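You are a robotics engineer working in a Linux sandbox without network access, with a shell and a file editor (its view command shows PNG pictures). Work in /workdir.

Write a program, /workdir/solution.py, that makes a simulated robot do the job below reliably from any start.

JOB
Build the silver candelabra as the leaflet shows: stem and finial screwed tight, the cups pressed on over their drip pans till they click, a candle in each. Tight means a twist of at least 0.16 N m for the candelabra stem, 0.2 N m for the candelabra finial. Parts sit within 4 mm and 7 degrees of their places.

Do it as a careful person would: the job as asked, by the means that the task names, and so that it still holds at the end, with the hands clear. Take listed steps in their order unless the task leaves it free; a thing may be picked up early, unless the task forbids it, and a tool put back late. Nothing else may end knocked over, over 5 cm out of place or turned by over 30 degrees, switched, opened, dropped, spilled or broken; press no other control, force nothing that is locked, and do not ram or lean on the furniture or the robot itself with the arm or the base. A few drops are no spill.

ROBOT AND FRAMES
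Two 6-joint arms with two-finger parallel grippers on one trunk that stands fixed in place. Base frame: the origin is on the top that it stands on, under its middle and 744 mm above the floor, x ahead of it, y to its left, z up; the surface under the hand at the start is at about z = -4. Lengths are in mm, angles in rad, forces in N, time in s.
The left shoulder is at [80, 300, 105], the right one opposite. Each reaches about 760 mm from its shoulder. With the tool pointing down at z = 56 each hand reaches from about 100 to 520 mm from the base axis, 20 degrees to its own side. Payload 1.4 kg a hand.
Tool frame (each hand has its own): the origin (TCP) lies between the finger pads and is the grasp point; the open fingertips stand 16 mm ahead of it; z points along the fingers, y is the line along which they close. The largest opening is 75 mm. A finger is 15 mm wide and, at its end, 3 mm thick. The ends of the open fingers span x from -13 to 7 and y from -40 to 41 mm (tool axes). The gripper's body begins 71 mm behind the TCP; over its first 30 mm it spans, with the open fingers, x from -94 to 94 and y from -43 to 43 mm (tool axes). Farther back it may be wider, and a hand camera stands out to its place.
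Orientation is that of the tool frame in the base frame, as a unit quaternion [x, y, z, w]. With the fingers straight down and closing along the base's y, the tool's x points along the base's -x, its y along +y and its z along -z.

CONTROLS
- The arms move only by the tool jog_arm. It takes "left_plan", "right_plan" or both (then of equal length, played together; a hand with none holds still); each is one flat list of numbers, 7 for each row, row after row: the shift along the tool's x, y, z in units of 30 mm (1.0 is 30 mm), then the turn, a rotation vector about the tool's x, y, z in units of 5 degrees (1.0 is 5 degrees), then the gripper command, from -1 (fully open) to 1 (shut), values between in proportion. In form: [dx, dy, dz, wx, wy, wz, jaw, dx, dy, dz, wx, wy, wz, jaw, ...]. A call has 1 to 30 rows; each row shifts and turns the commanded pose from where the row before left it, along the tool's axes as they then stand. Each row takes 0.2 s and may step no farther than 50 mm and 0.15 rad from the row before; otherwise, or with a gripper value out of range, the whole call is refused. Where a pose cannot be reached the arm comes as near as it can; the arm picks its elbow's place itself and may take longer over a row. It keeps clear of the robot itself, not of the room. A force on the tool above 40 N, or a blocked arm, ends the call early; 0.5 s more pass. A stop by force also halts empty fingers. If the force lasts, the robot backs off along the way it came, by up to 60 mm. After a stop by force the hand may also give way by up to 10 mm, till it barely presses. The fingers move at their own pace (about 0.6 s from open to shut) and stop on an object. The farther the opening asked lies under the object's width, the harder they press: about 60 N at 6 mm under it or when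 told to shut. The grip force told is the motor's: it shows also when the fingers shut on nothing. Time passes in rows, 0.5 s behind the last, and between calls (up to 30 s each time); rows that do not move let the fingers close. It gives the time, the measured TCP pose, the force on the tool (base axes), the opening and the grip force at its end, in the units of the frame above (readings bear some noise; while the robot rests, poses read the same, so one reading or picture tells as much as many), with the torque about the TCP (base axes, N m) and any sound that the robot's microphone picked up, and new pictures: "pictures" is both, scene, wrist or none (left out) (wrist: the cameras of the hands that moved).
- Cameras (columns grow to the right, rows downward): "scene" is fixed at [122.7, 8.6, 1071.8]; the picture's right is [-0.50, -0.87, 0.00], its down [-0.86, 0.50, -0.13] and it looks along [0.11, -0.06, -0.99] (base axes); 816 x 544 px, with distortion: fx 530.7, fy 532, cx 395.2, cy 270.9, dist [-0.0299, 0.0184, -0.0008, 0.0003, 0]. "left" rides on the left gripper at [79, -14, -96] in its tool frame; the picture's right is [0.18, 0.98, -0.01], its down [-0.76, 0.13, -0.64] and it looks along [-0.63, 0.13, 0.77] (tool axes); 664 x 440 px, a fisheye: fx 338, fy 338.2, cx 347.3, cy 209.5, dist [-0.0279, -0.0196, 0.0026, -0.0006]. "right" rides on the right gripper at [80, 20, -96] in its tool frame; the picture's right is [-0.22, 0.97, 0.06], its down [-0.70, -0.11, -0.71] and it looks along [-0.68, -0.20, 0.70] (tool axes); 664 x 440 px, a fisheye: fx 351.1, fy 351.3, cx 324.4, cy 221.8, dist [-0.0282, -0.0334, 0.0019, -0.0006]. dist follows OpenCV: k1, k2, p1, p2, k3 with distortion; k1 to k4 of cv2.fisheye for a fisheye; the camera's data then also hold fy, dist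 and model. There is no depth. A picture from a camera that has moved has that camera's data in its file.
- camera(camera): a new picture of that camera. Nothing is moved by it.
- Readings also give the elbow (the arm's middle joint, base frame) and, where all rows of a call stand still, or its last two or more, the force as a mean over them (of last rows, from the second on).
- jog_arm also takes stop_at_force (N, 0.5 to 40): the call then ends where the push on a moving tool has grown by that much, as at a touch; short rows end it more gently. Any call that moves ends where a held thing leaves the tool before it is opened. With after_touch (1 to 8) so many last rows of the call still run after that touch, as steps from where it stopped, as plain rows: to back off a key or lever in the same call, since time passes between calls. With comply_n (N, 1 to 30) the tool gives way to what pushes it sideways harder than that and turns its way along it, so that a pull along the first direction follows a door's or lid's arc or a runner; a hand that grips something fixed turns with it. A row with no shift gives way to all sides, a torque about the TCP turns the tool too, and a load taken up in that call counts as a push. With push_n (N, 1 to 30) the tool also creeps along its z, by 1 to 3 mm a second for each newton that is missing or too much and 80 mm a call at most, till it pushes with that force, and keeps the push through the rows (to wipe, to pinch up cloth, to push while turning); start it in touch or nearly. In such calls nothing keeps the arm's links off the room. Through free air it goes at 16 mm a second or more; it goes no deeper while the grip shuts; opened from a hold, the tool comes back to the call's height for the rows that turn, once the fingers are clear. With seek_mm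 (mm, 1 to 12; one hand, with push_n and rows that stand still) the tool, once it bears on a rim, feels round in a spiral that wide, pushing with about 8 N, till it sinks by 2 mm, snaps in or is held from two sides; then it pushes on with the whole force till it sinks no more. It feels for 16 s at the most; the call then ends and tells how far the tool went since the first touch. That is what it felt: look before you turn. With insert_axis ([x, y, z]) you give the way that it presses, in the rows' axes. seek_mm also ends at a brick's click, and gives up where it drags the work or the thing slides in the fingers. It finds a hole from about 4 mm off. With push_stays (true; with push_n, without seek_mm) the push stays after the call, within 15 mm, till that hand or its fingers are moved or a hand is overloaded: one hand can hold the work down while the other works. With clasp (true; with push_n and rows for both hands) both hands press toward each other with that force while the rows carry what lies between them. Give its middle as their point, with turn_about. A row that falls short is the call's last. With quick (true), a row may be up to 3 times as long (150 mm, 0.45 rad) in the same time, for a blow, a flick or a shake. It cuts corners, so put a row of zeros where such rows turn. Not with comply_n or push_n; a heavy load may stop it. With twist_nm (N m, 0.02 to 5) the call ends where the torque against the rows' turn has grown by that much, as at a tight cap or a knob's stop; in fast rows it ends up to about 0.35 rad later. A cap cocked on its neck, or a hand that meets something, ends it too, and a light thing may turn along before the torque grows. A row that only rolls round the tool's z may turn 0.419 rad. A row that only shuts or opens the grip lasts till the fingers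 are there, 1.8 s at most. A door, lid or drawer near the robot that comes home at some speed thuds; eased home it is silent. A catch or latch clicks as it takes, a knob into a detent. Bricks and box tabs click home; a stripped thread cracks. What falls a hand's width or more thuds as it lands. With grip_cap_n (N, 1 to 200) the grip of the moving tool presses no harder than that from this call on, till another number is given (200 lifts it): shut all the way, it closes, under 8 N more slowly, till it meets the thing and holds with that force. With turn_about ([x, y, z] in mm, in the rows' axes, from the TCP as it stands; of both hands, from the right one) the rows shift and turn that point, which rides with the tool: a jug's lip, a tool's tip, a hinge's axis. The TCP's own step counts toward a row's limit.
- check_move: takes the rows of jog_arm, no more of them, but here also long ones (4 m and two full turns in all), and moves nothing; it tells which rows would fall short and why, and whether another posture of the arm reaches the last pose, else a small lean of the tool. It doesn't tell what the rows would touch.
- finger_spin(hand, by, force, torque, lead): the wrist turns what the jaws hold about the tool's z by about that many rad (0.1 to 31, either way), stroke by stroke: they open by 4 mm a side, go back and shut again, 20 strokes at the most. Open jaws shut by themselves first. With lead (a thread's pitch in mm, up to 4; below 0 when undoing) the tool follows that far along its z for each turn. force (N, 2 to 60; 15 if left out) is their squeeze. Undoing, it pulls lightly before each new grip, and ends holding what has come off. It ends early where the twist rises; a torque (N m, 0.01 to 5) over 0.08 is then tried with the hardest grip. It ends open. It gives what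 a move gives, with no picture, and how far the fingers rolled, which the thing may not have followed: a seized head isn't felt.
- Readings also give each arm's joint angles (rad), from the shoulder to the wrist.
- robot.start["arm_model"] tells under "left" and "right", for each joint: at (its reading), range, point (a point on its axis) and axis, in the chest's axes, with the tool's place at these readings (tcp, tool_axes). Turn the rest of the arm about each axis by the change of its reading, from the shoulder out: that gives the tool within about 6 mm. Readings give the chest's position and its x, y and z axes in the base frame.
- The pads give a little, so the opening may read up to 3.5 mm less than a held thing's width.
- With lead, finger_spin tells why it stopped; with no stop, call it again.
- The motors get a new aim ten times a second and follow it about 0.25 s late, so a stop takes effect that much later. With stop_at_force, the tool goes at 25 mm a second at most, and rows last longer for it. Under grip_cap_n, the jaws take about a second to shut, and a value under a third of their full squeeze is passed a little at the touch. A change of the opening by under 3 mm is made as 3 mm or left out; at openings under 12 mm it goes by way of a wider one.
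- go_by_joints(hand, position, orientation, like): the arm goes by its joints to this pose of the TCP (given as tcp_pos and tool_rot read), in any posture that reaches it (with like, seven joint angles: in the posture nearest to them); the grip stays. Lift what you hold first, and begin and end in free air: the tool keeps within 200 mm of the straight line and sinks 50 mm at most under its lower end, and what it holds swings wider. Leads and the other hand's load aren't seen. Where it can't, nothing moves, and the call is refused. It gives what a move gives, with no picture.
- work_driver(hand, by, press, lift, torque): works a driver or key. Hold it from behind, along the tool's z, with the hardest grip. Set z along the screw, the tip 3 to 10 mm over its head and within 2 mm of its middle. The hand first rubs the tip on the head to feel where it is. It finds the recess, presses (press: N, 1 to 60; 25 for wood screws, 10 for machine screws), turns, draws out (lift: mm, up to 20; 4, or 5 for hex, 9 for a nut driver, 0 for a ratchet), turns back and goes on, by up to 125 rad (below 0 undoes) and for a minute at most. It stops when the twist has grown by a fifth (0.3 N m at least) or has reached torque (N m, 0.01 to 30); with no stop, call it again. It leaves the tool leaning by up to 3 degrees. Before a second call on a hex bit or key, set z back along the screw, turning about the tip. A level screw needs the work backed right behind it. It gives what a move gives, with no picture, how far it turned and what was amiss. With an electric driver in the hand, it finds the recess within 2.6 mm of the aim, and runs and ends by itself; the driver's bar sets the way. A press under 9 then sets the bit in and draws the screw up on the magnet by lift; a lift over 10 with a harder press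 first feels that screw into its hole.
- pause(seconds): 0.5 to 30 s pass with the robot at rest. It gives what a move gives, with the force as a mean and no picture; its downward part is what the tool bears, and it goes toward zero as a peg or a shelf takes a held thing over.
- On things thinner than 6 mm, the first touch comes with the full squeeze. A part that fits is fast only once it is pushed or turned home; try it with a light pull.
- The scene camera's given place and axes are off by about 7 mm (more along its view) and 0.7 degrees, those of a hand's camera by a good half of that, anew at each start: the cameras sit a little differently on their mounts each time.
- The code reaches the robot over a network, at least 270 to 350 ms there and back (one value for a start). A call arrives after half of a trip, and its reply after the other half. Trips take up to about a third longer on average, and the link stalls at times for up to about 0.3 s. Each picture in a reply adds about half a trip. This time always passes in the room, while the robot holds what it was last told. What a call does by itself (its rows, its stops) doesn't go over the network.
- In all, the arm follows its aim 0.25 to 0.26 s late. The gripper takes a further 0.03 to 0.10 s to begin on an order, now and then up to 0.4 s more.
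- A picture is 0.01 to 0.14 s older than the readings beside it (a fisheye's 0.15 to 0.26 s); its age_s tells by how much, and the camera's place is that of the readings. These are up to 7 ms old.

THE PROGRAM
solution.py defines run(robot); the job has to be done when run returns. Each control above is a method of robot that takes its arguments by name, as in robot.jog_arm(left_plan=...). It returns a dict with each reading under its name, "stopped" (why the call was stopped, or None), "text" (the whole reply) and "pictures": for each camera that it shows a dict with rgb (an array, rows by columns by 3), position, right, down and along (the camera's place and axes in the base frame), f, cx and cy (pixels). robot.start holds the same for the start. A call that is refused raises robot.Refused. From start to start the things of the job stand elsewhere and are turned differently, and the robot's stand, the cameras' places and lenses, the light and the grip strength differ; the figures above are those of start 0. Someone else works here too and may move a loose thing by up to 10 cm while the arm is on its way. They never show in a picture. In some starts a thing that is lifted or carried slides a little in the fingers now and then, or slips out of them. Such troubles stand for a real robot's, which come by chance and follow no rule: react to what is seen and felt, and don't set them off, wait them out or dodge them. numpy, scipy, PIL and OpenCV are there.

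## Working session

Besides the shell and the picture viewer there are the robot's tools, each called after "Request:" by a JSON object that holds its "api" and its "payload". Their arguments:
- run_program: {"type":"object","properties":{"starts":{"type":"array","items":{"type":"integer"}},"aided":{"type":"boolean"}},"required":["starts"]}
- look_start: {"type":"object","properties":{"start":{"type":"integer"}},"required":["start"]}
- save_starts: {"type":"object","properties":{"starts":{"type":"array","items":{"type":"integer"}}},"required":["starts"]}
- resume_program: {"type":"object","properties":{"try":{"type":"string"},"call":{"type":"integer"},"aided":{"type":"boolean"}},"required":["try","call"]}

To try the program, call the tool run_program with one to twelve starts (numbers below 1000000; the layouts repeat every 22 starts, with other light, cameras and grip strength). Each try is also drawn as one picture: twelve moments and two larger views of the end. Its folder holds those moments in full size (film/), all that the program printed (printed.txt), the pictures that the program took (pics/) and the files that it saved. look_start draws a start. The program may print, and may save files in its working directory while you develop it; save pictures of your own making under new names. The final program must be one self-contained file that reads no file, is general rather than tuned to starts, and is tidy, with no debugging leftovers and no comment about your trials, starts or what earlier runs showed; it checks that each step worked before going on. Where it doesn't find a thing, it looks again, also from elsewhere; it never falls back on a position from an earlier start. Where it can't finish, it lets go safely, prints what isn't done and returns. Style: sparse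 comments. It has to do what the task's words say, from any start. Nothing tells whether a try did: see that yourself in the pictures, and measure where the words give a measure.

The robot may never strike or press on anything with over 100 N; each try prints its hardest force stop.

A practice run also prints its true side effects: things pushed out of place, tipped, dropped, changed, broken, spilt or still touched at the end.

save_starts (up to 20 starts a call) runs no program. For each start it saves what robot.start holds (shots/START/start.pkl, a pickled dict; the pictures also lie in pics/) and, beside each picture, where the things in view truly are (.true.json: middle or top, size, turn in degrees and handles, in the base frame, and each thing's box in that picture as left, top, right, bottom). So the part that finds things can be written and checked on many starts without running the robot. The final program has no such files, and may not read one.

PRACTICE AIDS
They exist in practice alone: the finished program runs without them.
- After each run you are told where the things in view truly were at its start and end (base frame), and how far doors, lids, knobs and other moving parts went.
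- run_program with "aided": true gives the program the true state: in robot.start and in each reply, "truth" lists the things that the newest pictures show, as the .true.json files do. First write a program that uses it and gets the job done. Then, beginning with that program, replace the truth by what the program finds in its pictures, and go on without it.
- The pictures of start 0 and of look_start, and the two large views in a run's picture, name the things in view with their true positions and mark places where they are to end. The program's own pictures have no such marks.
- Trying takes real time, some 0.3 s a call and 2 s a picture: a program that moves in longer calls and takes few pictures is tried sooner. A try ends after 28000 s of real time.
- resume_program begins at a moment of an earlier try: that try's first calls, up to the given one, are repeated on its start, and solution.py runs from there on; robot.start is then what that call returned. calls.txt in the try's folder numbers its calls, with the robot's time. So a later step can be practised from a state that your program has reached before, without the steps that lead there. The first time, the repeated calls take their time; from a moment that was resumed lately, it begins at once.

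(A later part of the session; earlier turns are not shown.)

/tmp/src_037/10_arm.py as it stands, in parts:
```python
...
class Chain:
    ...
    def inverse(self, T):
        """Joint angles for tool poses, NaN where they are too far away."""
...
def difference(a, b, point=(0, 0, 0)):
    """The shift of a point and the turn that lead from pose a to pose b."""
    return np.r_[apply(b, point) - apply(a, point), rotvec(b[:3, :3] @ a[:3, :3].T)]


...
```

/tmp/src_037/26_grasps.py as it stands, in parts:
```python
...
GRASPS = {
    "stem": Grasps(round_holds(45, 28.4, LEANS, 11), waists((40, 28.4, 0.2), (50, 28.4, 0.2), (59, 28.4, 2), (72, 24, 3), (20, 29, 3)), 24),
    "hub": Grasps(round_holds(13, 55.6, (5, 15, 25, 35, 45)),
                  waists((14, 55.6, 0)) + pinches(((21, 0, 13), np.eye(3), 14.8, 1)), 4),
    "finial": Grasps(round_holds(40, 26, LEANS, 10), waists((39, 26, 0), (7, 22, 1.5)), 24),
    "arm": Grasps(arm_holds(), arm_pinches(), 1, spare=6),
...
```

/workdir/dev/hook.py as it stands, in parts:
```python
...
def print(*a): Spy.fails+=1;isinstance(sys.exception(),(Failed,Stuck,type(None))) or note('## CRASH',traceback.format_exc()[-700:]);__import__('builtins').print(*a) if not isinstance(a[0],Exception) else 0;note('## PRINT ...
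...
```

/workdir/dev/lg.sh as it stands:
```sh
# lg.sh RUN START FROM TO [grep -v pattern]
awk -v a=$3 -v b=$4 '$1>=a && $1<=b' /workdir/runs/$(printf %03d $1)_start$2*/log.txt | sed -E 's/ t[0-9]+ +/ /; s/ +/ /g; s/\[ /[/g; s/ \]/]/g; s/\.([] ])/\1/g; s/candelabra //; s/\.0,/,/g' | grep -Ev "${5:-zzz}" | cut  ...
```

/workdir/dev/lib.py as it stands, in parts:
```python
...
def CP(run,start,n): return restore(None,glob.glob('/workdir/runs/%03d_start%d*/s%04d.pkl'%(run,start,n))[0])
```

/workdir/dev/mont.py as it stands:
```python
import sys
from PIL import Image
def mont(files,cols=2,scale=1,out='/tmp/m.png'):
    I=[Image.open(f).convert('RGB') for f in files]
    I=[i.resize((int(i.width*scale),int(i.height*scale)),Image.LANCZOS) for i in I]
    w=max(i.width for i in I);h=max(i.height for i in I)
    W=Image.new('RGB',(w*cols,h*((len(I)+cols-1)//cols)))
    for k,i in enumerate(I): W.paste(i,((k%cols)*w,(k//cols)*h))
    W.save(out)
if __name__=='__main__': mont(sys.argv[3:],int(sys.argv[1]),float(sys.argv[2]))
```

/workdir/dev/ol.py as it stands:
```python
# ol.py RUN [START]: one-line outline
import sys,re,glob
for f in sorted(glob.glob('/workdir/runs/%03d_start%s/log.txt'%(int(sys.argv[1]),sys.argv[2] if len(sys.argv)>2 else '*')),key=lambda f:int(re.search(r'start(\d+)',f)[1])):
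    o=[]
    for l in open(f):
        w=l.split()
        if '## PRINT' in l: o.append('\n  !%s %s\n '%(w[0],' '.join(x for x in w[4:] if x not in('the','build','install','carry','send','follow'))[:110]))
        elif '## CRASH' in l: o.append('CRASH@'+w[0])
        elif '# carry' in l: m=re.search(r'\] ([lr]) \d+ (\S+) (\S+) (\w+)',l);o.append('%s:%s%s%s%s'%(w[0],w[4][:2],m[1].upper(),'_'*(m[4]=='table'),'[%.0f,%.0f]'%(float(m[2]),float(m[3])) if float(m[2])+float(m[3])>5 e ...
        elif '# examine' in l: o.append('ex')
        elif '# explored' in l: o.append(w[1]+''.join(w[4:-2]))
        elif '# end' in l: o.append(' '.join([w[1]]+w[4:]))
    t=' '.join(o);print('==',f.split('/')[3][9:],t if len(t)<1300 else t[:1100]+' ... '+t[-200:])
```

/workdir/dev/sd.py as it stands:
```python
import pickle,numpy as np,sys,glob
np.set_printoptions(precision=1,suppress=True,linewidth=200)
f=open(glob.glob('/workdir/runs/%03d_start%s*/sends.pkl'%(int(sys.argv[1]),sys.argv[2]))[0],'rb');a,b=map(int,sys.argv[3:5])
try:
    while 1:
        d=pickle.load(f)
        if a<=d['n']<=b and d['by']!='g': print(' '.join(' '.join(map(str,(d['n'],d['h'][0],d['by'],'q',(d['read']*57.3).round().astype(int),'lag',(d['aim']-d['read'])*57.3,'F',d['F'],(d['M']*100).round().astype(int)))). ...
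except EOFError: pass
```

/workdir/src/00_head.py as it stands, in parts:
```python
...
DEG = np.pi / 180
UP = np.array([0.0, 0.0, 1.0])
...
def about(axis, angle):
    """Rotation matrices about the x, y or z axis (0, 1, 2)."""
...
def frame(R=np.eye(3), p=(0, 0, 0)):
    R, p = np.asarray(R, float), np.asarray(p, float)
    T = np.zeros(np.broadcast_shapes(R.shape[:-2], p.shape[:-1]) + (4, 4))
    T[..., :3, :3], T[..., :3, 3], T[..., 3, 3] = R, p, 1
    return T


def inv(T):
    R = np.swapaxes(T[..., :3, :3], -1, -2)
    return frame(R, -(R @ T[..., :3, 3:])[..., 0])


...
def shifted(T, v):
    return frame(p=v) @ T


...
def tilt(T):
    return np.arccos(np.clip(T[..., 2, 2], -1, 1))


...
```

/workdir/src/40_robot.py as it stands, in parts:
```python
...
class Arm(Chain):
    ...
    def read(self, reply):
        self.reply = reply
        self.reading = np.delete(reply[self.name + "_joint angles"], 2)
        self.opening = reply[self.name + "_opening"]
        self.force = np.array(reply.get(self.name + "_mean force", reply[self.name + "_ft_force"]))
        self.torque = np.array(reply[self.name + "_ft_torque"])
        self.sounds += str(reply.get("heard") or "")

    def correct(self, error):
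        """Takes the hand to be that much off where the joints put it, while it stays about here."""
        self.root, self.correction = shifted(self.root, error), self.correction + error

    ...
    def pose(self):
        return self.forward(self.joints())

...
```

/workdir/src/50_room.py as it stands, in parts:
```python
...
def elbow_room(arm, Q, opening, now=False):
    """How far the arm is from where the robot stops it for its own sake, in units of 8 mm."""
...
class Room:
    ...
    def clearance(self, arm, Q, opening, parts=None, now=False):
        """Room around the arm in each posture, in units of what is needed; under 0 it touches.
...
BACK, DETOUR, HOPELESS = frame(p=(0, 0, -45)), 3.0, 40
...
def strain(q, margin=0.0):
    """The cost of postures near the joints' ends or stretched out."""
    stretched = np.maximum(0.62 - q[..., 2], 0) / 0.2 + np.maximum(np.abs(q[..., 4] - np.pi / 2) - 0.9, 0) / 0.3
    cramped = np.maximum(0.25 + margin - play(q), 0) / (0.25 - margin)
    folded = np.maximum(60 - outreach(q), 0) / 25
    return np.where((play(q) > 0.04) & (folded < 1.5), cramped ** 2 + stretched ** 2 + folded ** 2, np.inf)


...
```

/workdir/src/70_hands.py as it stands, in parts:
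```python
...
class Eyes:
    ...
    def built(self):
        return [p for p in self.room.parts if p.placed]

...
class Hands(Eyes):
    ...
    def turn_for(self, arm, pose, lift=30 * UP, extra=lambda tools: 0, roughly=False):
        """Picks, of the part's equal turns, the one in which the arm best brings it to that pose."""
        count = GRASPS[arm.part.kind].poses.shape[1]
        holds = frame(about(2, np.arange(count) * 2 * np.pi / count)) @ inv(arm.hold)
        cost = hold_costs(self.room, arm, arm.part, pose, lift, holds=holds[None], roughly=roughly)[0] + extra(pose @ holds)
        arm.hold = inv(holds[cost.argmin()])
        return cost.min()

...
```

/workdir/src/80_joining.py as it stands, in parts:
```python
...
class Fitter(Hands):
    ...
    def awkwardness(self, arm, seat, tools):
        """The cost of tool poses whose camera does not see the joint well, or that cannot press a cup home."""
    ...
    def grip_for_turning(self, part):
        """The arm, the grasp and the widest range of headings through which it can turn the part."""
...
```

```bash
cd /workdir; cp -r src /tmp/src_040; python3 dev/ol.py 40 | cut -c1-330
```

```text
== 158 t226{} 103:stL_ 121:stR 219:huR 249:fiR_ 269:fiL 403:arL 433:arL 463:arL[1,8] 517:arL_ 536:arR 580:paR 614:paL 645:paR 681:paR 714:cuR ex 761:cuR_ 779:cuR 816:cuR_ 833:cuL 877:cuR_ 896:cuL 941:caR 974:caR 1006:caR 1042:caR 
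  !1087 The candelabra is built.
  t2643 real 3822 busy 3168 cpu 387 mem 376
== 161 t224{} 103:stR 196:huR 227:fiR 376:arL 415:arR 448:arR[1,6] 510:arR[1,6] 574:paR 611:paR 647:paR 685:paR 719:cuR 756:cuR_ 773:cuR ex 822:cuR_ 856:cuR ex 903:cuR_[7,0] 923:cuL 
  !935 cup sits badly in fingers insert check_hold
  959:cuR 1010:caR 1041:caR 1077:caR 1113:caR 
  !1161 The candelabra is built.
  t2753 real 4058 busy 3439 cpu 365 mem 377
== 163 t228{} 103:stL_ 122:stL 368:cuR_ 443:huR 474:fiR 611:arR 640:arL[1,7] 695:arR[1,8] 764:arL[1,8] 827:paR 873:paR 909:paR 940:paR 975:cuR 1010:cuR 1073:cuR_ 1092:cuL 1136:cuR_ 1157:cuR 1197:caR 1229:caR 1259:caR 1291:caR 
  !1342 The candelabra is built.
  t3115 real 4492 busy 3798 cpu 416 mem 381
== 165 t501{'candle':1} 202:stL_ 219:stR 
  !315 right arm stopped: row 1 (row 1: arm can't take that pose from this posture; short by 0.0 mm and 0.052 rad) sc
  367:huR 399:fiL 541:arL 579:arL 610:arL[4,6] 666:arR[2,4] ex 709:paR 743:paR 778:paR 810:paR 844:cuR ex 900:cuR_ 917:cuL 956:cuR_ 977:cuR ex 1029:cuR_ 1050:cuR ex 1094:caR ex 
  !1134 candle is gone examine
  ex 1152:caR ex 1195:caR 1224:caR 
  !1269 The candelabra is built.
  t3023 real 4101 busy 3464 cpu 412 mem 404
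== 166 t225{} 103:stL_ 121:stR 218:huR 
  !225 hub is gone pick check_hold
  249:huR 280:fiR 404:arL 
  !416 arm sits badly in fingers insert check_hold
  440:arL 476:arL 511:arR 564:arL[1,8] 628:paR 665:paR 700:paR 733:paR 768:cuR ex 819:cuR_ 835:cuL 879:cuR_ 898:cuR ex 946:cuR_[6,0] 965:cuR 1016:caR 1044:caR 1079:caR 1111:caR 
  !1224 The candelabra is built.
  t2905 real 4449 busy 3806 cpu 390 mem 370
== 168 t226{} 103:stL 197:huL_ 215:huL 247:fiL 383:arL 414:arL 461:arL_ 481:arR ex 527:arL[3,8] 584:paR 614:paL 649:paL 685:paR 718:cuR 758:cuR 798:cuR_ 815:cuL 856:cuL_ 872:cuL 909:caL 940:caR 971:caL 1006:caL 
  !1052 The candelabra is built.
  t2476 real 3651 busy 3028 cpu 349 mem 369
== 172 t230{} 103:stR 
  !143 right arm stopped: row 14 (row 14: arm would meet robot's body; short by 35.0 mm and 0.087 rad) screw approach
  
  !166 right arm stopped: row 7 (row 7: arm would meet robot's body; short by 18.0 mm and 0.105 rad) screw approach r
  
  !189 right arm stopped: row 7 (row 7: arm would meet robot's body; short by 17.0 mm and 0.087 rad) screw approach r
  
  !216 right arm stopped: row 7 (row 7: arm would meet robot's body; short by 20.0 mm and 0.105 rad) screw approach r
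  
  !239 right arm stopped: row 6 (row 6: arm would meet robot's body; short by 4.0 mm and 0.017 rad) screw approach re
  
  !262 right arm stopped: row 7 (row 7: arm would meet robot's body; short by 18.0 mm and 0.105 rad) screw approach r
  
  !285 right arm stopped: row 7 (row 7: arm would meet robot's body; short by 21.0 mm and 0.122 rad) screw approach r
  t700 real 1001 busy 545 cpu 179 mem 371
== 174 t221{} 103:stR ex 326:huR_ 345:huR 380:fiR 513:arR 
  !522 arm is gone pick check_hold
  ex 541:arR_ 559:arR 593:arL[3,10] ex 
  !660 arm is gone examine
  781:arR[1,11] 
  !790 arm sits badly in fingers insert check_hold
  815:arR[2,10] 
  !846 arm sits badly in fingers insert check_hold
  870:arL ex 931:arR[10,6] 
  !942 arm is gone pick take_hold
  ex 960:arR[12,9] 
  !971 arm is gone pick take_hold
  ex 996:arR[20,11] 
  !1007 arm is gone pick take_hold
  t2347 real 2969 busy 2285 cpu 360 mem 376
== 175 t222{} 103:stR_ 122:stR 219:huR 253:fiR 383:arL 
  !399 arm sits badly in fingers insert check_hold
  424:arL 468:arR 503:arR 538:arL[1,8] 598:paR 650:paR 686:paR 718:paR 754:cuR_ 775:cuR 813:cuR_ 831:cuR ex 876:cuR[2,4] 928:cuR_ 946:cuR 983:caR 1013:caR 1042:caR 1077:caR 
  !1123 The candelabra is built.
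  t2650 real 3937 busy 3310 cpu 362 mem 384
```

```bash
cd /workdir && sh dev/lg.sh 40 172 103 300 'slid|sink|peek|match' | cut -c1-190 | head -90
```

```text
103 search | arm[459 117]0.8 arm[507 77]0.8 arm[507 77]0.8 arm[507 76]0.7 arm[506 78]0.7
103 # explored {} table 0.9
103 # carry stem [295 -70 23] r 7 0.3 0.5 seat [271 -205 34] lean 53
106 take_hold r stem 0.28 [-0.2 0.6 -0.6] [-0.2 -0.9 0.6]
110 hold r stem 0.33 [0.9 0.5 -1.4] [-0.3 0.4 0.1]
110 picked 28.2
110 T stem [269, -66, 57.0] yaw 101.0 tilt 93 d [2.2 -0 -3]
110 insert
116 hold rl stem 0.33 [-1 -0.3 1.5] [0.3 -0.4 0.1]
116 T stem [273, -206, 129.0] yaw 161.0 tilt 1 d [-0.1 -1.4 -2.2]
121 hold rl stem 0.31 [-0.4 -0 -0] [0.2 0.1 0]
121 T stem [271, -217, 109.0] yaw 160.0 tilt 7 d [0.2 -1.4 -2.2]
122 start [0.2 -2.4 17.8] tilt [6.6 -0.6 0.4] F [0.9 -1.3 -1.3]
123 landed [-0.3 -0.4 9.5] tilt [7.4 -0.1 0] F [1.4 0.1 -0.3]
124 upright [-0.6 0.1 5.8] tilt [1 -0.2 -0.7] F [1.1 -4 0.1]
127 hold rl stem 0.32 [0.1 -0 -0.4] [0 -0.5 -0.6]
127 T stem [270, -206, 97.0] yaw 159.0 tilt 0 d [-0.1 -0.8 -2.3]
127 seen [-0.3 0.1 5.6] tilt [0.4 -0.3 -0.2] F [-2.5 -0.8 4.6]
132 T stem [270, -206, 97.0] yaw 159.0 tilt 0 d [-0.7 -1.1 3.3]
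132 check_seat rl stem 0.29 [-0.3 0.1 -0.4] [0.2 -0.1 0.3]
132 # seated stem [0 -0 5.1] 0.0 False
135 !! {'right hand out of reach, approached as far as the arm can': "row 23 (row 23: the arm would meet the robot's body; short b
138 !! {'right hand out of reach, approached as far as the arm can': "row 8 (row 8: the arm would meet the robot's body; short by 
141 !! {'right hand out of reach, approached as far as the arm can': "row 14 (row 14: the arm would meet the robot's body; short b
143 ## PRINT the right arm stopped: row 14 (row 14: the arm would meet the robot's body; short by 35.0 mm and 0.087 rad) build scr
143 # recover
155 refit rll host2 0.39 [-0.5 -0.1 -0.2] [0 0 0]
155 shows rll stem 0.34 [0.3 -0.1 0.1] [0.2 0.3 -0.3]
158 !! {'right hand out of reach, approached as far as the arm can': "row 10 (row 10: the arm would meet the robot's body; short b
161 !! {'right hand out of reach, approached as far as the arm can': "row 7 (row 7: the arm would meet the robot's body; short by 
164 !! {'right hand out of reach, approached as far as the arm can': "row 7 (row 7: the arm would meet the robot's body; short by 
166 ## PRINT the right arm stopped: row 7 (row 7: the arm would meet the robot's body; short by 18.0 mm and 0.105 rad) build screw
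166 # recover
178 refit rll host2 0.39 [-0.1 0 0.2] [0 0 0]
178 shows rll stem 0.32 [0.1 -0.2 -0] [0.2 0 -0.6]
181 !! {'right hand out of reach, approached as far as the arm can': "row 10 (row 10: the arm would meet the robot's body; short b
184 !! {'right hand out of reach, approached as far as the arm can': "row 7 (row 7: the arm would meet the robot's body; short by 
187 !! {'right hand out of reach, approached as far as the arm can': "row 7 (row 7: the arm would meet the robot's body; short by 
189 ## PRINT the right arm stopped: row 7 (row 7: the arm would meet the robot's body; short by 17.0 mm and 0.087 rad) build screw
189 # recover
205 refit lrl host2 0.35 [0.3 -0.2 -0.1] [0 0 0]
205 shows lrl stem 0.29 [-0.2 -0.3 0] [0.6 -0.3 0.1]
208 !! {'right hand out of reach, approached as far as the arm can': "row 10 (row 10: the arm would meet the robot's body; short b
211 !! {'right hand out of reach, approached as far as the arm can': "row 7 (row 7: the arm would meet the robot's body; short by 
214 !! {'right hand out of reach, approached as far as the arm can': "row 7 (row 7: the arm would meet the robot's body; short by 
216 ## PRINT the right arm stopped: row 7 (row 7: the arm would meet the robot's body; short by 20.0 mm and 0.105 rad) build screw
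216 # recover
228 refit lll host2 0.37 [-0.4 0.3 0.2] [0 0 0]
228 shows lll stem 0.31 [-0.1 -0.1 -0.1] [-0 -0.1 -0.6]
231 !! {'right hand out of reach, approached as far as the arm can': "row 9 (row 9: the arm would meet the robot's body; short by 
234 !! {'right hand out of reach, approached as far as the arm can': "row 7 (row 7: the arm would meet the robot's body; short by 
237 !! {'right hand out of reach, approached as far as the arm can': "row 6 (row 6: the arm would meet the robot's body; short by 
239 ## PRINT the right arm stopped: row 6 (row 6: the arm would meet the robot's body; short by 4.0 mm and 0.017 rad) build screw 
239 # recover
251 refit lll host2 0.34 [0.2 -0.3 -0.1] [0 0 0]
251 shows lll stem 0.29 [-0 -0.2 0.1] [0.3 -0 -0.6]
254 !! {'right hand out of reach, approached as far as the arm can': "row 10 (row 10: the arm would meet the robot's body; short b
257 !! {'right hand out of reach, approached as far as the arm can': "row 7 (row 7: the arm would meet the robot's body; short by 
260 !! {'right hand out of reach, approached as far as the arm can': "row 7 (row 7: the arm would meet the robot's body; short by 
262 ## PRINT the right arm stopped: row 7 (row 7: the arm would meet the robot's body; short by 18.0 mm and 0.105 rad) build screw
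262 # recover
274 refit lll host2 0.38 [-0.1 0.2 0.1] [0 0 0]
274 shows lll stem 0.33 [0.3 -0.3 0.1] [0.8 0.1 0.5]
277 !! {'right hand out of reach, approached as far as the arm can': "row 9 (row 9: the arm would meet the robot's body; short by 
280 !! {'right hand out of reach, approached as far as the arm can': "row 7 (row 7: the arm would meet the robot's body; short by 
283 !! {'right hand out of reach, approached as far as the arm can': "row 7 (row 7: the arm would meet the robot's body; short by 
285 ## PRINT the right arm stopped: row 7 (row 7: the arm would meet the robot's body; short by 21.0 mm and 0.122 rad) build screw
285 # recover
299 refit lrr host2 0.39 [0.1 -0.1 -0.1] [0 0 0]
299 shows lrr stem 0.37 [0.9 0.4 -0.4] [0 0.5 -0.4]
299 # end real 1001 busy 545 cpu 179 mem 371
```

```bash
cd /workdir && python3 dev/sd.py 40 172 133 166 | grep -v park | cut -c1-100 | head -24; cat > /tmp/a.py <<'E'
exec(open('/workdir/dev/lib.py').read())
B=CP(40,172,132)[0];p=B.built()[1];arm,k,turns=B.grip_for_turning(p);G=GRASPS['stem']
print(arm.name,k,180-tilt(G.poses[k,0])/DEG,len(turns))
T=frame(about(2,turns),p.seat.pose[:3,3]+5*UP)@G.poses[k,0]
for t in T[::4]: q=arm.inverse(np.array([t,t@BACK]));print((q/DEG).round(),elbow_room(arm,q,42),t[:3,3],t[:3,2]) if 0 else print((q[0]/DEG).round(),(q[1]/DEG).round(),elbow_room(arm,q,42))
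E
python3 /tmp/a.py; cat src/10_arm.py; ls dev; grep -h "would meet" runs/0[34]*/log.txt | grep -v PRINT | wc -l
```

```text
133 l move q [-40 -21 104 56 91 -4] lag [-1. -0.6 0.8 -1. 0. 0.4] F [1.5 0.6 2.4] [-2 1 -7]
135 r move q [ 38 -62 145 35 103 -11] lag [0. 0. 0. 0. 0. 0.] F [0.1 0.9 1.1] [ -1 -10 0]
137 r back_out q [ 59 -34 124 25 121 -34] lag [ 1.3 0.5 -1.5 -0.4 1.9 -0.3] F [-0.1 -1.2 -2. ] [-2 6
138 r move q [ 34 -53 144 37 101 -10] lag [0. 0. 0. 0. 0. 0.] F [0.6 2. 2.3] [ 0 -8 -1]
140 r back_out q [ 52 -34 128 28 116 -29] lag [ 0.8 0.4 -1.1 -0.8 1.3 -0.2] F [-0.5 -1.6 -1.7] [-3 6
141 r move q [ 37 -63 142 39 94 0] lag [0. 0. 0. 0. 0. 0.] F [0.1 0.5 2.2] [ 3 -1 -1]
143 r back_out q [ 54 -35 109 35 88 1] lag [ 0.2 0.6 -1.3 -0.6 -0.6 0.5] F [-0.5 -0.8 -1.9] [-5 -1 0
144 r move q [ 63 -35 115 74 106 39] lag [ 0.2 -0.5 0.9 1.1 0.8 1. ] F [0.9 0.7 2. ] [6 3 1]
147 r move q [-41 -21 103 52 91 -4] lag [ 0.3 1.1 -1.8 -0.7 -0.2 -0.5] F [-0.6 1.2 -1.8] [ 5 5 -1]
150 l move q [52 8 96 39 61 9] lag [ 0.3 1.1 -1.8 -0.6 -0.9 0.7] F [-0.7 2.9 -0.3] [ 6 -3 0]
153 l move q [ 54 36 46 76 74 -61] lag [ 0.3 1.4 -1.7 1.6 0.6 -1.6] F [-3.1 4.3 -2.5] [-5 0 2]
156 l move q [-40 -21 103 56 90 -4] lag [-0.4 -0.8 0.9 -1.1 0.4 0.9] F [2.1 1.8 2.3] [-2 4 -7]
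158 r move q [ 19 -56 142 39 94 0] lag [0. 0. 0. 0. 0. 0.] F [-0.1 -0.1 0.8] [ 4 -1 -3]
160 r back_out q [-14 -28 117 44 92 -1] lag [-0.6 0.6 -1.3 0.9 -0.9 -0.8] F [-1.1 0.5 -2.1] [ 3 -4 -
161 r move q [ 21 -60 142 41 97 -1] lag [0. 0. 0. 0. 0. 0.] F [ 0.7 -0.5 2.6] [-6 5 -3]
163 r back_out q [-11 -28 118 44 93 -1] lag [-0.2 0.5 -1.4 1.1 -0.5 0.6] F [-1.4 0.1 -2.8] [-8 -3 1]
164 r move q [ 11 -51 145 35 95 4] lag [0. 0. 0. 0. 0. 0.] F [1.2 0.9 1.5] [ 0 -7 -3]
166 r back_out q [-10 -29 122 41 93 0] lag [ 0.1 0.3 -1.3 1.6 -0. -0.3] F [-1.2 1. -1.6] [-4 -6 -6]
right 8 57.0 28
[  -6.   -5.  128.   73.   34. -109.] [ -16.   -1.  120.   90.   38. -124.] [10.39 10.31]
[ -6. -25. 142.  50.  34. -73.] [-19. -20. 133.  73.  33. -96.] [9.15 7.04]
[ -0. -45. 154.  31.  47. -37.] [-16. -46. 146.  54.  38. -57.] [4.01 1.42]
[ 16. -58. 159.  25.  74. -10.] [  6. -68. 153.  42.  67. -16.] [ 1.2  -3.96]
[ 38. -57. 158.  25. 109.  14.] [ 50. -66. 152.  43. 118.  22.] [ 1.86 -1.05]
[ 53. -43. 152.  33. 135.  43.] [ 68. -42. 144.  56. 143.  63.] [3.59 2.96]
[ 58. -22. 140.  53. 145.  79.] [ 70. -18. 131.  75. 145. 100.] [8.73 7.53]


# ---------------------------------------------------------------- kinematics

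LOW = np.array([-2.583, -1.536, 0.035, -1.536, 0.035, -2.059])
HIGH = np.array([3.019, 2.059, 3.054, 1.536, 3.107, 2.059])
FLIP = np.diag([-1.0, 1.0, -1.0])
TCP = np.array([44.0, 0.0, 166.3])


class Chain:
    def __init__(self, name):
        self.name, self.side = name, SIDE[name]
        self.base, self.root = np.array([60, -300 * self.side, 105]), np.eye(4)

    def links(self, q):
        """Frames of the upper arm, forearm, wrist and tool."""
        q, s, quarter = np.moveaxis(q, -1, 0), self.side, np.pi / 2
        upper = self.root @ frame(about(2, s * q[0]), self.base) @ frame(about(1, q[1]), (20, 0, 0))
        fore = upper @ frame(about(1, q[2] - quarter), (0, 0, 264))
        wrist = fore @ frame(about(1, q[3] - quarter), (245, 0, 60))
        R = about(0, s * (quarter - q[4])) @ about(2, -s * q[5]) @ FLIP
        return upper, fore, wrist, wrist @ frame(R, R @ TCP - 74 * UP)

    def forward(self, q):
        return self.links(q)[-1]

    def inverse(self, T):
        """Joint angles for tool poses, NaN where they are too far away."""
        T = inv(self.root) @ T
        R = T[..., :3, :3]
        wrist = T[..., :3, 3] - R @ TCP - self.base
        turn = heading(wrist)
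        M = about(2, -turn) @ R @ FLIP
        pitch = np.arctan2(M[..., 0, 2], M[..., 2, 2])
        r, z = norm(wrist[..., :2]) - 20 + 74 * np.sin(pitch), wrist[..., 2] + 74 * np.cos(pitch)
        a, b = 264, np.hypot(245, 60)
        cos = (r * r + z * z - a * a - b * b) / (2 * a * b)
        bend = np.arccos(np.where(np.abs(cos) <= 1, cos, np.nan))
        shoulder = np.arctan2(r, z) - np.arctan2(b * np.sin(bend), a + b * cos)
        elbow = bend - np.arctan2(245, 60)
        return np.stack([self.side * turn, shoulder, elbow + np.pi / 2, pitch - shoulder - elbow + np.pi / 2,
                         np.pi / 2 + self.side * np.arcsin(np.clip(M[..., 1, 2], -1, 1)),
                         -self.side * np.arctan2(M[..., 1, 0], M[..., 1, 1])], -1)

    def jacobian(self, q, point=(0, 0, 0)):
        """Shift of a point of the tool, and the tool's turn, for each joint."""
        T, moved = self.forward(q), self.forward(q + 1e-5 * np.eye(6))
        return np.c_[apply(moved, point) - apply(T, point), rotvec(moved[:, :3, :3] @ T[:3, :3].T)] / 1e-5


def play(q):
    """How far the joints are from their limits."""
    return np.nan_to_num(np.minimum(q - LOW, HIGH - q).min(-1), nan=-1)


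def outreach(q):
    """How far the wrist is ahead of the first joint's axis."""
    fore = q[..., 1] + q[..., 2]
    return 20 + 264 * np.sin(q[..., 1]) + 245 * np.sin(fore) - 60 * np.cos(fore) + 74 * np.sin(fore + q[..., 3])


def difference(a, b, point=(0, 0, 0)):
    """The shift of a point and the turn that lead from pose a to pose b."""
    return np.r_[apply(b, point) - apply(a, point), rotvec(b[:3, :3] @ a[:3, :3].T)]


def straight(a, b, steps):
    """Poses from a to b, without a."""
    t = np.linspace(0, 1, steps + 1)[1:, None]
    return frame(rotation(t * rotvec(b[:3, :3] @ a[:3, :3].T)) @ a[:3, :3], a[:3, 3] + t * (b - a)[:3, 3])
P0.pkl
V0.pkl
armfit.py
at.py
ba.py
ba2.py
base.py
build.sh
cal
cal.py
cam.py
cl.py
cu.py
cups.py
df.py
dry.py
ds
ds.py
e1.py
e2.py
e3.py
e4.py
e5.py
e6.py
e7.py
e8.py
e9.py
ed.py
en.py
ev.py
ex.sh
grid.py
h.py
hard.py
hard2.py
hd.py
hook.py
kin.py
kk.py
lag.py
lg.sh
lib.py
mkw.py
mock.py
mockall.txt
mont.py
mt.py
mv.py
ol.py
ortho.py
p0.py
pn.py
ring.py
sc.py
sd.py
sfm.py
shapefit.py
sk.py
st.py
sv.py
sv2.py
t1.py
t10.py
t11.py
t12.py
t13.py
t14.py
t15.py
t1s.py
t2.py
t3.py
t4.py
t5.py
t6.py
t7.py
t8.py
t9.py
top.py
tr.py
wl.py
x0.py
x1.py
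x2.py
x3.py
x4.py
xd.py
xe.py
xh.py
xr.py
xs.py
xs2.py
xt.py
yw.py
175
```

```bash
cd /workdir && (sh dev/lg.sh 40 161 923 935; sh dev/lg.sh 40 166 404 416; sh dev/lg.sh 40 175 383 399;  sh dev/lg.sh 40 174 650 846 'slid|sink|peek|match|shows|refit'; sh dev/lg.sh 40 174 920 1010; sh dev/lg.sh 40 165 100 202 'peek' | head -8 ) | grep -v "match\| T " | cut -c1-170
```

```text
923 put_down r cup 0.45 [0.7 1.1 0.3] [0.5 -1.1 0.5]
923 # carry cup [120 121 12] l 6 0.4 0.8 seat [255 -254 163] lean 53
930 take_hold l cup 0.45 [-2.1 -1.7 0.8] [0.8 1.3 -0.6]
935 hold l cup 0.48 [1.5 0.3 -1.2] [-0.6 -2.9 -0.5]
935 picked 25.9
935 # meeting 41.5 (np.int64(12), np.int64(7)) [320.8 208 90.1]
935 insert
935 ## PRINT the cup sits badly in the fingers build install carry insert check_hold
935 # recover
404 refit r host4 0.36 [-0.3 0.4 0] [0 0 1.9]
404 check_seat r finial 0.34 [-1.3 -0.1 1.5] [0.1 0.2 0.8]
404 # seated finial [0 -0 0.5] 0.0 True
404 # carry arm [209 194 5] l 145 0.4 3.9 seat [383 -263 134] lean 78
410 take_hold l arm 0.38 [-0.8 -0.3 -0.6] [1.7 0.6 1]
416 hold l arm 0.32 [-0.5 1.2 -0.4] [-1 1.5 2.9]
416 picked 7.6
416 # meeting 16.3 (np.int64(632), np.int64(0)) [195.7 -90.2 184.9]
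416 insert
416 ## PRINT the arm sits badly in the fingers build install carry insert check_hold
416 # recover
383 refit r host4 0.34 [-3 -0.9 0] [0 0 0.6]
383 check_seat r finial 0.34 [0.4 0.3 0.2] [-0.3 -0.5 -1]
383 # seated finial [0 0 0.3] 0.0 True
383 # carry arm [316 35 20] l 666 0.4 2.0 seat [393 -230 140] lean 74
389 take_hold l arm 0.29 [0.3 -1 0.8] [0.9 -0.1 0.4]
393 hold l arm 0.34 [-0.3 1.2 -0.7] [0.1 0.6 -2.6]
393 picked 9.0
393 # meeting 18.6 (np.int64(152), np.int64(0)) [307.9 -88.6 193.8]
393 insert
395 settle moved [-0.1 2.1 -4.5 2.4 -0.3 0.1] lag [-0.2 1 -0.7 0.1 -1 1]
399 hold lr arm 0.27 [-1.7 0.3 2.2] [-0.8 -1.2 1.3]
399 ## PRINT the arm sits badly in the fingers build install carry insert check_hold
399 # recover
660 ## PRINT the arm is gone build install examine
660 # recover
669 search |
675 search |
681 search |
781 search arm[537 -275]1.5 |
781 # carry arm [537 -275 5] r 1110 0.9 10.7 seat [349 -374 136] lean 102
784 take_hold r arm 0.30 [-0.6 0.7 -1.2] [-0.8 -3 -0.2]
790 hold r arm 0.37 [-1.7 2.5 -0.2] [1.7 -0.9 -2.6]
790 picked 8.3
790 # meeting 18.7 (np.int64(187), np.int64(0)) [175.3 -88.9 302.9]
790 insert
790 ## PRINT the arm sits badly in the fingers build install carry insert check_hold
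790 # recover
795 hold r arm 0.44 [0.3 -0.4 1.2] [-2.6 -5.1 -0]
801 put_down r arm 0.23 [0.3 2.2 -3.3] [1.2 -0.9 -1.6]
815 # carry arm [212 -514 4] r 1114 2.1 10.3 seat [350 -375 137] lean 114
818 take_hold r arm 0.35 [-1.6 -3.1 0.6] [0.3 -0.1 1]
824 hold r arm 0.41 [0.9 2 0.6] [-0.2 -2.1 -2.7]
824 picked 7.2
824 # meeting 16.3 (np.int64(187), np.int64(0)) [134.8 -22.2 185.7]
828 hold r arm 0.34 [-0.1 -0.6 0.5] [-1 -0.7 -2.3]
831 hold l arm 0.32 [-0.2 -2.4 -1.8] [3.5 2.8 3]
834 take_hold l arm 0.32 [-0.1 0.2 0.1] [-0.8 0.6 -1.3]
846 hold l arm 0.31 [-1.2 1.1 1.1] [1.9 -0.8 -1.4]
846 # passed 7.7
846 insert
846 ## PRINT the arm sits badly in the fingers build install carry insert check_hold
846 # recover
931 peek [665.9 -640.1 8.6] [925, 928, 931]
931 # carry arm [665 -639 11] r 1628 10.0 6.5 seat [344 -347 137] lean 72
934 take_hold r arm 0.30 [0.7 1.5 3.4] [-2.2 -2.9 1.6]
942 ## PRINT the arm is gone build install carry pick take_hold
942 # recover
951 peek [665.2 -638.8 10.5] [945, 948, 951]
951 search arm[682 -642]1.3 |
951 # examine arm [681.8 -642.4 7.9] 1.26
960 peek [681.8 -642.4 7.9] [954, 957, 960]
960 # carry arm [684 -645 10] r 1332 12.1 9.2 seat [344 -347 137] lean 72
963 take_hold r arm 0.30 [-2.2 1.9 -0.1] [-1.2 -0.6 0.9]
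971 ## PRINT the arm is gone build install carry pick take_hold
971 # recover
980 peek [683.8 -644.7 10.5] [974, 977, 980]
980 search | arm[694 -644]1.0 arm[694 -646]0.9 arm[692 -643]0.9 arm[688 -642]0.9
986 peek [694.3 -643.8 10.5] [983, 986]
986 search arm[693 -646]1.2 |
986 # examine arm [692.7 -646 7.7] 1.24
996 peek [692.7 -646 7.7] [989, 992, 996]
996 # carry arm [692 -644 8] r 2764 20.0 10.9 seat [344 -347 137] lean 70
999 take_hold r arm 0.31 [1.4 -2 0.1] [-2.5 -0.9 -0.3]
1007 ## PRINT the arm is gone build install carry pick take_hold
1007 # recover
103 search | can[244 -434]1.0 can[243 -434]1.0 can[244 -434]1.0 arm[304 375]0.7 fin[358 -417]1.0
109 search | can[244 -434]0.9 can[244 -433]0.9
115 search |
121 search |
129 search |
135 search |
141 search |
147 search |
```

```bash
cd /workdir && cat > dev/wb.py <<'E'
# why does it sit badly: wb.py RUN START N ...
exec(open('/workdir/dev/lib.py').read())
a=list(map(int,sys.argv[1:]))
for r,s,n in zip(a[::3],a[1::3],a[2::3]):
    B,(_,A,seat,exp)=CP(r,s,n);R=B.room;A.correct(-A.correction);p=A.part
    c=B.turn_for(A,seat.pose,seat.lift,functools.partial(B.awkwardness,A,seat));T=seat.pose@inv(A.hold);o=[]
    for U in (T,T@BACK,shifted(T,seat.lift)):
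        q=A.inverse(U)[None];w=A.opening+12
        if not np.isfinite(q).all(): o.append('nan');continue
        fx=R.fixtures;R.fixtures=[];C={'self':R.clearance(A,q,w,[])[0]}
        for x in [x for x in R.parts if x is not p]+fx: C[x.kind]=min(C.get(x.kind,9),R.clearance(A,q,w,[x])[0]+1e-3)
        R.fixtures=fx;k=min(C,key=C.get);o.append('%s %.1f s%.1f'%(k,C[k],strain(q)[0]))
    G=GRASPS[p.kind];d=np.abs(G.poses-inv(A.hold))[...,:3,:]@[30,30,30,1];k=np.unravel_index(d.sum(-1).argmin(),d.shape[:2])
    print(s,n,p.kind,'exp %.1f cost %.1f awk %.1f'%(exp,c,B.awkwardness(A,seat,T[None])[0]),o,(A.inverse(T)/DEG).round(),'\n   nearest',k[0],difference(G.poses[k],inv(A.hold))*[1,1,1,57,57,57])
E
python3 dev/wb.py 40 161 935 40 166 416 40 175 393 40 174 846
```

```text
161 935 cup exp 0.8 cost inf awk 0.0 ['nan', 'nan', 'nan'] [  65.   nan   nan   nan   64. -154.] 
   nearest 6 [-0.2  -1.72  1.01  2.95 -0.04 -0.67]
166 416 arm exp 3.9 cost inf awk 0.3 ['finial 2.4 s0.4', 'foot 9.0 s0.8', 'nan'] [ 47.  60.  45.  11.  27. -58.] 
   nearest 149 [-0.46 -0.56 -1.27 -0.95  2.92 -1.17]
175 393 arm exp 2.0 cost 1.9 awk 0.1 ['self 3.2 s0.0', 'self 2.2 s0.1', 'self 4.1 s1.7'] [41. 64. 44.  8. 37. 81.] 
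   nearest 670 [-0.06 -3.58  0.5   0.59 -2.29 -0.56]
174 846 arm exp 10.3 cost inf awk 0.1 ['finial 1.4 s0.0', 'self 1.2 s0.0', 'nan'] [ 72.  65.  41.  -9. 114.  39.] 
   nearest 187 [ 2.01  0.37 -0.16 -1.08  2.4   0.91]
```

```bash
cd /workdir && python3 dev/sd.py 40 174 932 942 | cut -c1-120; python3 dev/sd.py 40 174 961 971 | cut -c1-120; python3 dev/sd.py 39 152 113 123 | cut -c1-120;  python3 dev/sd.py 39 152 143 152 | cut -c1-120; python3 dev/mont.py 5 0.8 runs/040_start174/f0934* runs/040_start174/f0963* runs/040_start174/f0999* runs/039_start152/f0115* runs/039_start152/f0145*; cat dev/hard.py | cut -c1-250
```

```text
932 r move q [-30 43 77 7 106 67] lag [ 0.4 -1.7 0.6 1.5 1.2 1.2] F [ 3.8 -3. -1. ] [-3 -3 4]
935 r close_in q [-32 50 72 2 104 65] lag [-0.3 1.5 -1.3 0.2 -0.5 -0.4] F [-4.2 3.9 0.3] [-5 -5 0]
936 r close_in q [-32 50 72 1 104 66] lag [-0.1 0.3 -0.3 -0.9 -0.2 0.7] F [-0.4 0.5 -0.1] [-1 10 2]
937 r close_in q [-32 50 72 1 103 64] lag [-0.2 -0. -0.3 -0.4 -0.8 -0.5] F [ 1. -0.1 0.3] [ 5 3 -4]
938 r close_in q [-31 51 70 4 105 65] lag [0.2 3.2 0.5 3.7 0.5 0. ] F [-6.6 3.4 5.2] [ 0 -2 2]
939 r take_hold q [-31 52 70 4 105 66] lag [ 0.1 2.4 0.6 3.7 0.5 -0.3] F [-3.9 2.4 3.6] [-7 0 0]
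940 r let_go q [-31 52 70 4 104 66] lag [ 0.1 -0. -0.1 -0. 0. 0.1] F [-0.1 -0.2 -0.1] [ 2 4 -6]
941 r let_go q [-31 52 70 3 104 66] lag [-0. -0. 0.1 1.6 0.4 -0.1] F [1. 0.2 0.7] [1 3 2]
942 r let_go q [-30 42 81 1 105 67] lag [ 0.3 -1.8 0.8 -1. 0.8 0.6] F [ 4.1 -2.7 0.3] [1 5 0]
961 r move q [-27 52 60 23 91 -96] lag [ 0.3 1.2 -1.1 1.6 1.2 0.5] F [-5.7 2.6 -0.5] [-6 -3 6]
964 r close_in q [-27 61 50 22 92 -97] lag [-0. 1.6 -1.2 1. -0.1 -0.6] F [-6.5 2.8 -0.7] [ 1 -7 -4]
965 r close_in q [-28 61 50 22 89 -98] lag [-0.4 0.3 -0. 1.3 -0.8 -0.5] F [0.8 0.2 0.8] [-3 -2 -2]
966 r close_in q [-28 61 50 22 89 -98] lag [-0.2 0.3 -0.4 2.1 1. -0.1] F [-2.1 1.6 -0.3] [-3 -5 -1]
967 r close_in q [-27 63 47 25 92 -97] lag [ 0.2 3. 0.9 4.8 -0.1 1.4] F [-5.4 3.2 4.4] [-4 3 1]
968 r take_hold q [-27 63 46 26 93 -96] lag [ 0.2 2.6 1.3 3.6 -1. 0.9] F [-4.7 2.6 6.2] [ 7 -3 6]
969 r let_go q [-27 63 46 26 93 -97] lag [-0.1 0.1 -0.1 0.6 0.1 -0.2] F [-2. 1.5 1.6] [8 2 0]
970 r let_go q [-27 63 46 24 93 -97] lag [-0.1 0.1 0.1 2.2 0.1 -0. ] F [0.4 0.1 1.9] [9 1 2]
971 r let_go q [-27 52 61 21 93 -97] lag [ 0.4 -2. 0.9 -0.6 0.8 0.7] F [ 4.9 -3. 0. ] [5 8 3]
113 r move q [ -27 59 53 20 80 -112] lag [ 0.4 1.1 -0.6 0.7 -0.5 -1.4] F [-7.2 3. -0.4] [-5 -3 -6]
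116 r close_in q [ -26 73 30 26 82 -111] lag [ 0.4 2.4 -2. 2.4 0.2 0.6] F [-7.2 3.1 0.1] [-2 -5 7]
117 r close_in q [ -26 73 32 23 82 -112] lag [ 0.2 0.5 1.1 2.7 -1.5 -0.1] F [ 3.1 -1.8 3.4] [ 3 2 -6]
118 r close_in q [ -26 73 32 23 82 -112] lag [ 0. 0.4 0.1 4.2 -1.9 1. ] F [ 4.2 -2.4 2.6] [-5 1 -2]
119 r close_in q [ -26 77 23 30 81 -111] lag [ 0.5 4.6 -1.2 8.2 -0.2 1.3] F [-3.3 1.3 4.8] [-3 -8 -2]
120 r take_hold q [ -26 77 23 32 81 -111] lag [ 0.5 4.5 -1.1 6.6 -0.5 1.2] F [-4.4 1.4 5.3] [-3 -4 -1]
121 r let_go q [ -26 76 25 31 81 -111] lag [-0.1 0.8 -1.1 1.6 -0.4 0.3] F [ 2.1 -0.4 2.1] [4 5 1]
122 r let_go q [ -26 76 24 30 81 -111] lag [-0.1 0.8 -1. 3.2 -0.1 0.4] F [-0.9 0.6 1.9] [-2 0 -1]
123 r let_go q [ -26 59 53 19 80 -111] lag [-0.5 -1.4 -0.8 0.2 -0.9 -0.3] F [ 6.2 -2.7 -0.1] [ 0 8 -4]
143 r move q [-27 53 58 18 95 -21] lag [-0.4 -2.3 1.5 -1.6 0.4 1.4] F [ 6.1 -2.6 -0.6] [6 3 4]
146 r close_in q [-27 68 32 27 97 -20] lag [-0.5 0.9 0.5 -0.1 -0.6 -0.7] F [-4.8 2.9 -0.2] [ 0 -5 -5]
147 r close_in q [-27 68 33 26 97 -20] lag [-0.1 0.2 1.8 -1. 1. -0.1] F [ 3. -0.8 1.7] [6 2 8]
148 r close_in q [-27 68 33 26 96 -20] lag [-0.6 -0.2 0.9 1.8 -0.8 -0.1] F [-1.8 1.1 0.9] [-7 -7 -5]
149 r take_hold q [-27 68 32 26 95 -20] lag [-0.5 -0.2 1.9 1.7 -0.5 0. ] F [-0.9 0.9 0.9] [-6 6 0]
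150 r pick q [-26 53 55 18 96 -20] lag [-0.1 -2.3 0.6 -1.8 0.8 0.4] F [ 5.5 -3. -0.4] [ 4 10 4]
152 r move q [-83 -22 148 11 45 -57] lag [-0.9 -0.8 0.4 0.9 -1.8 -1.1] F [ 1.1 -2.5 -0.3] [-4 6 -6]
exec(open('/workdir/dev/mock.py').read().split("if __name__")[0])
for s in map(int,sys.argv[1:]):
    rb=M();B=world(Builder(rb),s);R=B.room
    for p in R.parts:
        if p.placed: continue
        c=B.pick_costs(p)
        if c.min()>4:
            with R.imagining([x for x in R.parts if x is p or x.placed]):
                d=B.pick_costs(p);print(s,p.kind,p.centre.round(),'tilt %.0f'%(tilt(p.pose)/DEG),'r %.0f'%min(norm((p.centre-a.base)[:2]) for a in B.arms),'%.1f alone %.1f'%(c.min(),d.min()),flush=True)
                if 4<d.min()<99: a,k,j=np.unravel_index(d.argmin(),d.shape);why1(R,B.arms[a],p,p.pose,lift_for(p)*UP,k,j)
```

View /tmp/m.png

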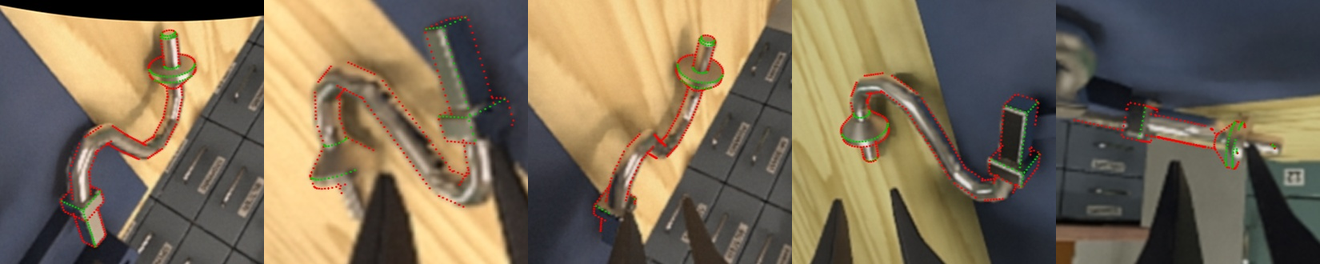

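```bash
cd /workdir && cat dev/top.py | cut -c1-220; export OMP_NUM_THREADS=1; python3 dev/hard.py 1 15 20 2>&1 | cut -c1-200; python3 - <<'E'
import cv2,numpy as np,glob
a=[cv2.imread(glob.glob(f'/workdir/shots/{s}/pics/*scene.png')[0]) for s in (1,15)]
cv2.imwrite('/tmp/m.png',np.hstack(a))
E
```

```text
exec(open('/workdir/dev/lib.py').read());exec(open('/workdir/dev/wl.py').read())
def plan(H,label='',marks=()):
    R=H.room;k=.42;px=lambda P:np.c_[(450-np.atleast_2d(P)[:,1])*k,(720-np.atleast_2d(P)[:,0])*k].round().astype(np.int32)
    im=np.full((int(780*k),int(1150*k),3),90,np.uint8);g=table_grid(STEP,0)
    for m,c in((H.ground.top,(200,225,240)),(np.kron(R.heights>0,np.ones((4,4),bool)),(150,150,150))):
        p=px(g[m]);p=p[(p>=0).all(1)&(p<im.shape[1::-1]).all(1)];im[p[:,1],p[:,0]]=c
    col=dict(foot=(0,0,0),arm=(0,0,0),candle=(0,0,255),pan=(0,200,255),cup=(255,0,255),mat=(120,200,120))
    for p in R.fixtures: cv2.fillConvexPoly(im,cv2.convexHull(px(apply(p.pose,p.shape.sparse))),col.get(p.kind,(230,170,130) if 'tray' in p.kind else (60,60,60)))
    for p in R.parts:
        for q in px(apply(p.pose,p.shape.sparse)): cv2.circle(im,tuple(q.tolist()),1,col.get(p.kind,(0,100,0)),-1)
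    for m in marks: cv2.circle(im,tuple(px(m)[0].tolist()),int(70*k),(0,0,255),1)
    cv2.putText(im,str(label),(5,22),0,.8,(255,255,255),2);return im
def load(s):
    H=type('H',(),{})();H.room=Room([]);return world(H,s)
if __name__=='__main__':
    I=[plan(load(int(s)),s) for s in sys.argv[1:]];cv2.imwrite('/tmp/m.png',np.vstack([np.hstack(I[i:i+3]) for i in range(0,len(I),3)]))
1 arm [ 164. -297.    4.] tilt 79 r 104 5.3 alone 2.4
1 arm [ 675. -751.    6.] tilt 108 r 763 27.0 alone 26.5
     r 3511 tilt63 roll62 ['arm tray 0.2 s0.0', 'map 0.4 s0.0', 'map 1.7 s0.1'] [-0.56  1.34  0.59  0.17  1.99  1.75]
1 cup [ 727. -593.    8.] tilt 77 r 728 24.7 alone 22.2
     r 56 tilt55 roll55 ['itself 0.3 s0.5', 'arm tray 5.3 s0.0', 'map 2.0 s1.1'] [-0.52  1.34  0.48  0.37  1.43  1.41]
20 arm [ 663. -640.   11.] tilt 102 r 692 10.9 alone 10.9
     r 472 tilt51 roll36 ['arm tray -0.3 s0.0', 'foot 9.0 s0.0', 'arm tray 5.1 s0.1'] [-0.61  1.2   0.62  0.43  1.41  0.72]
```

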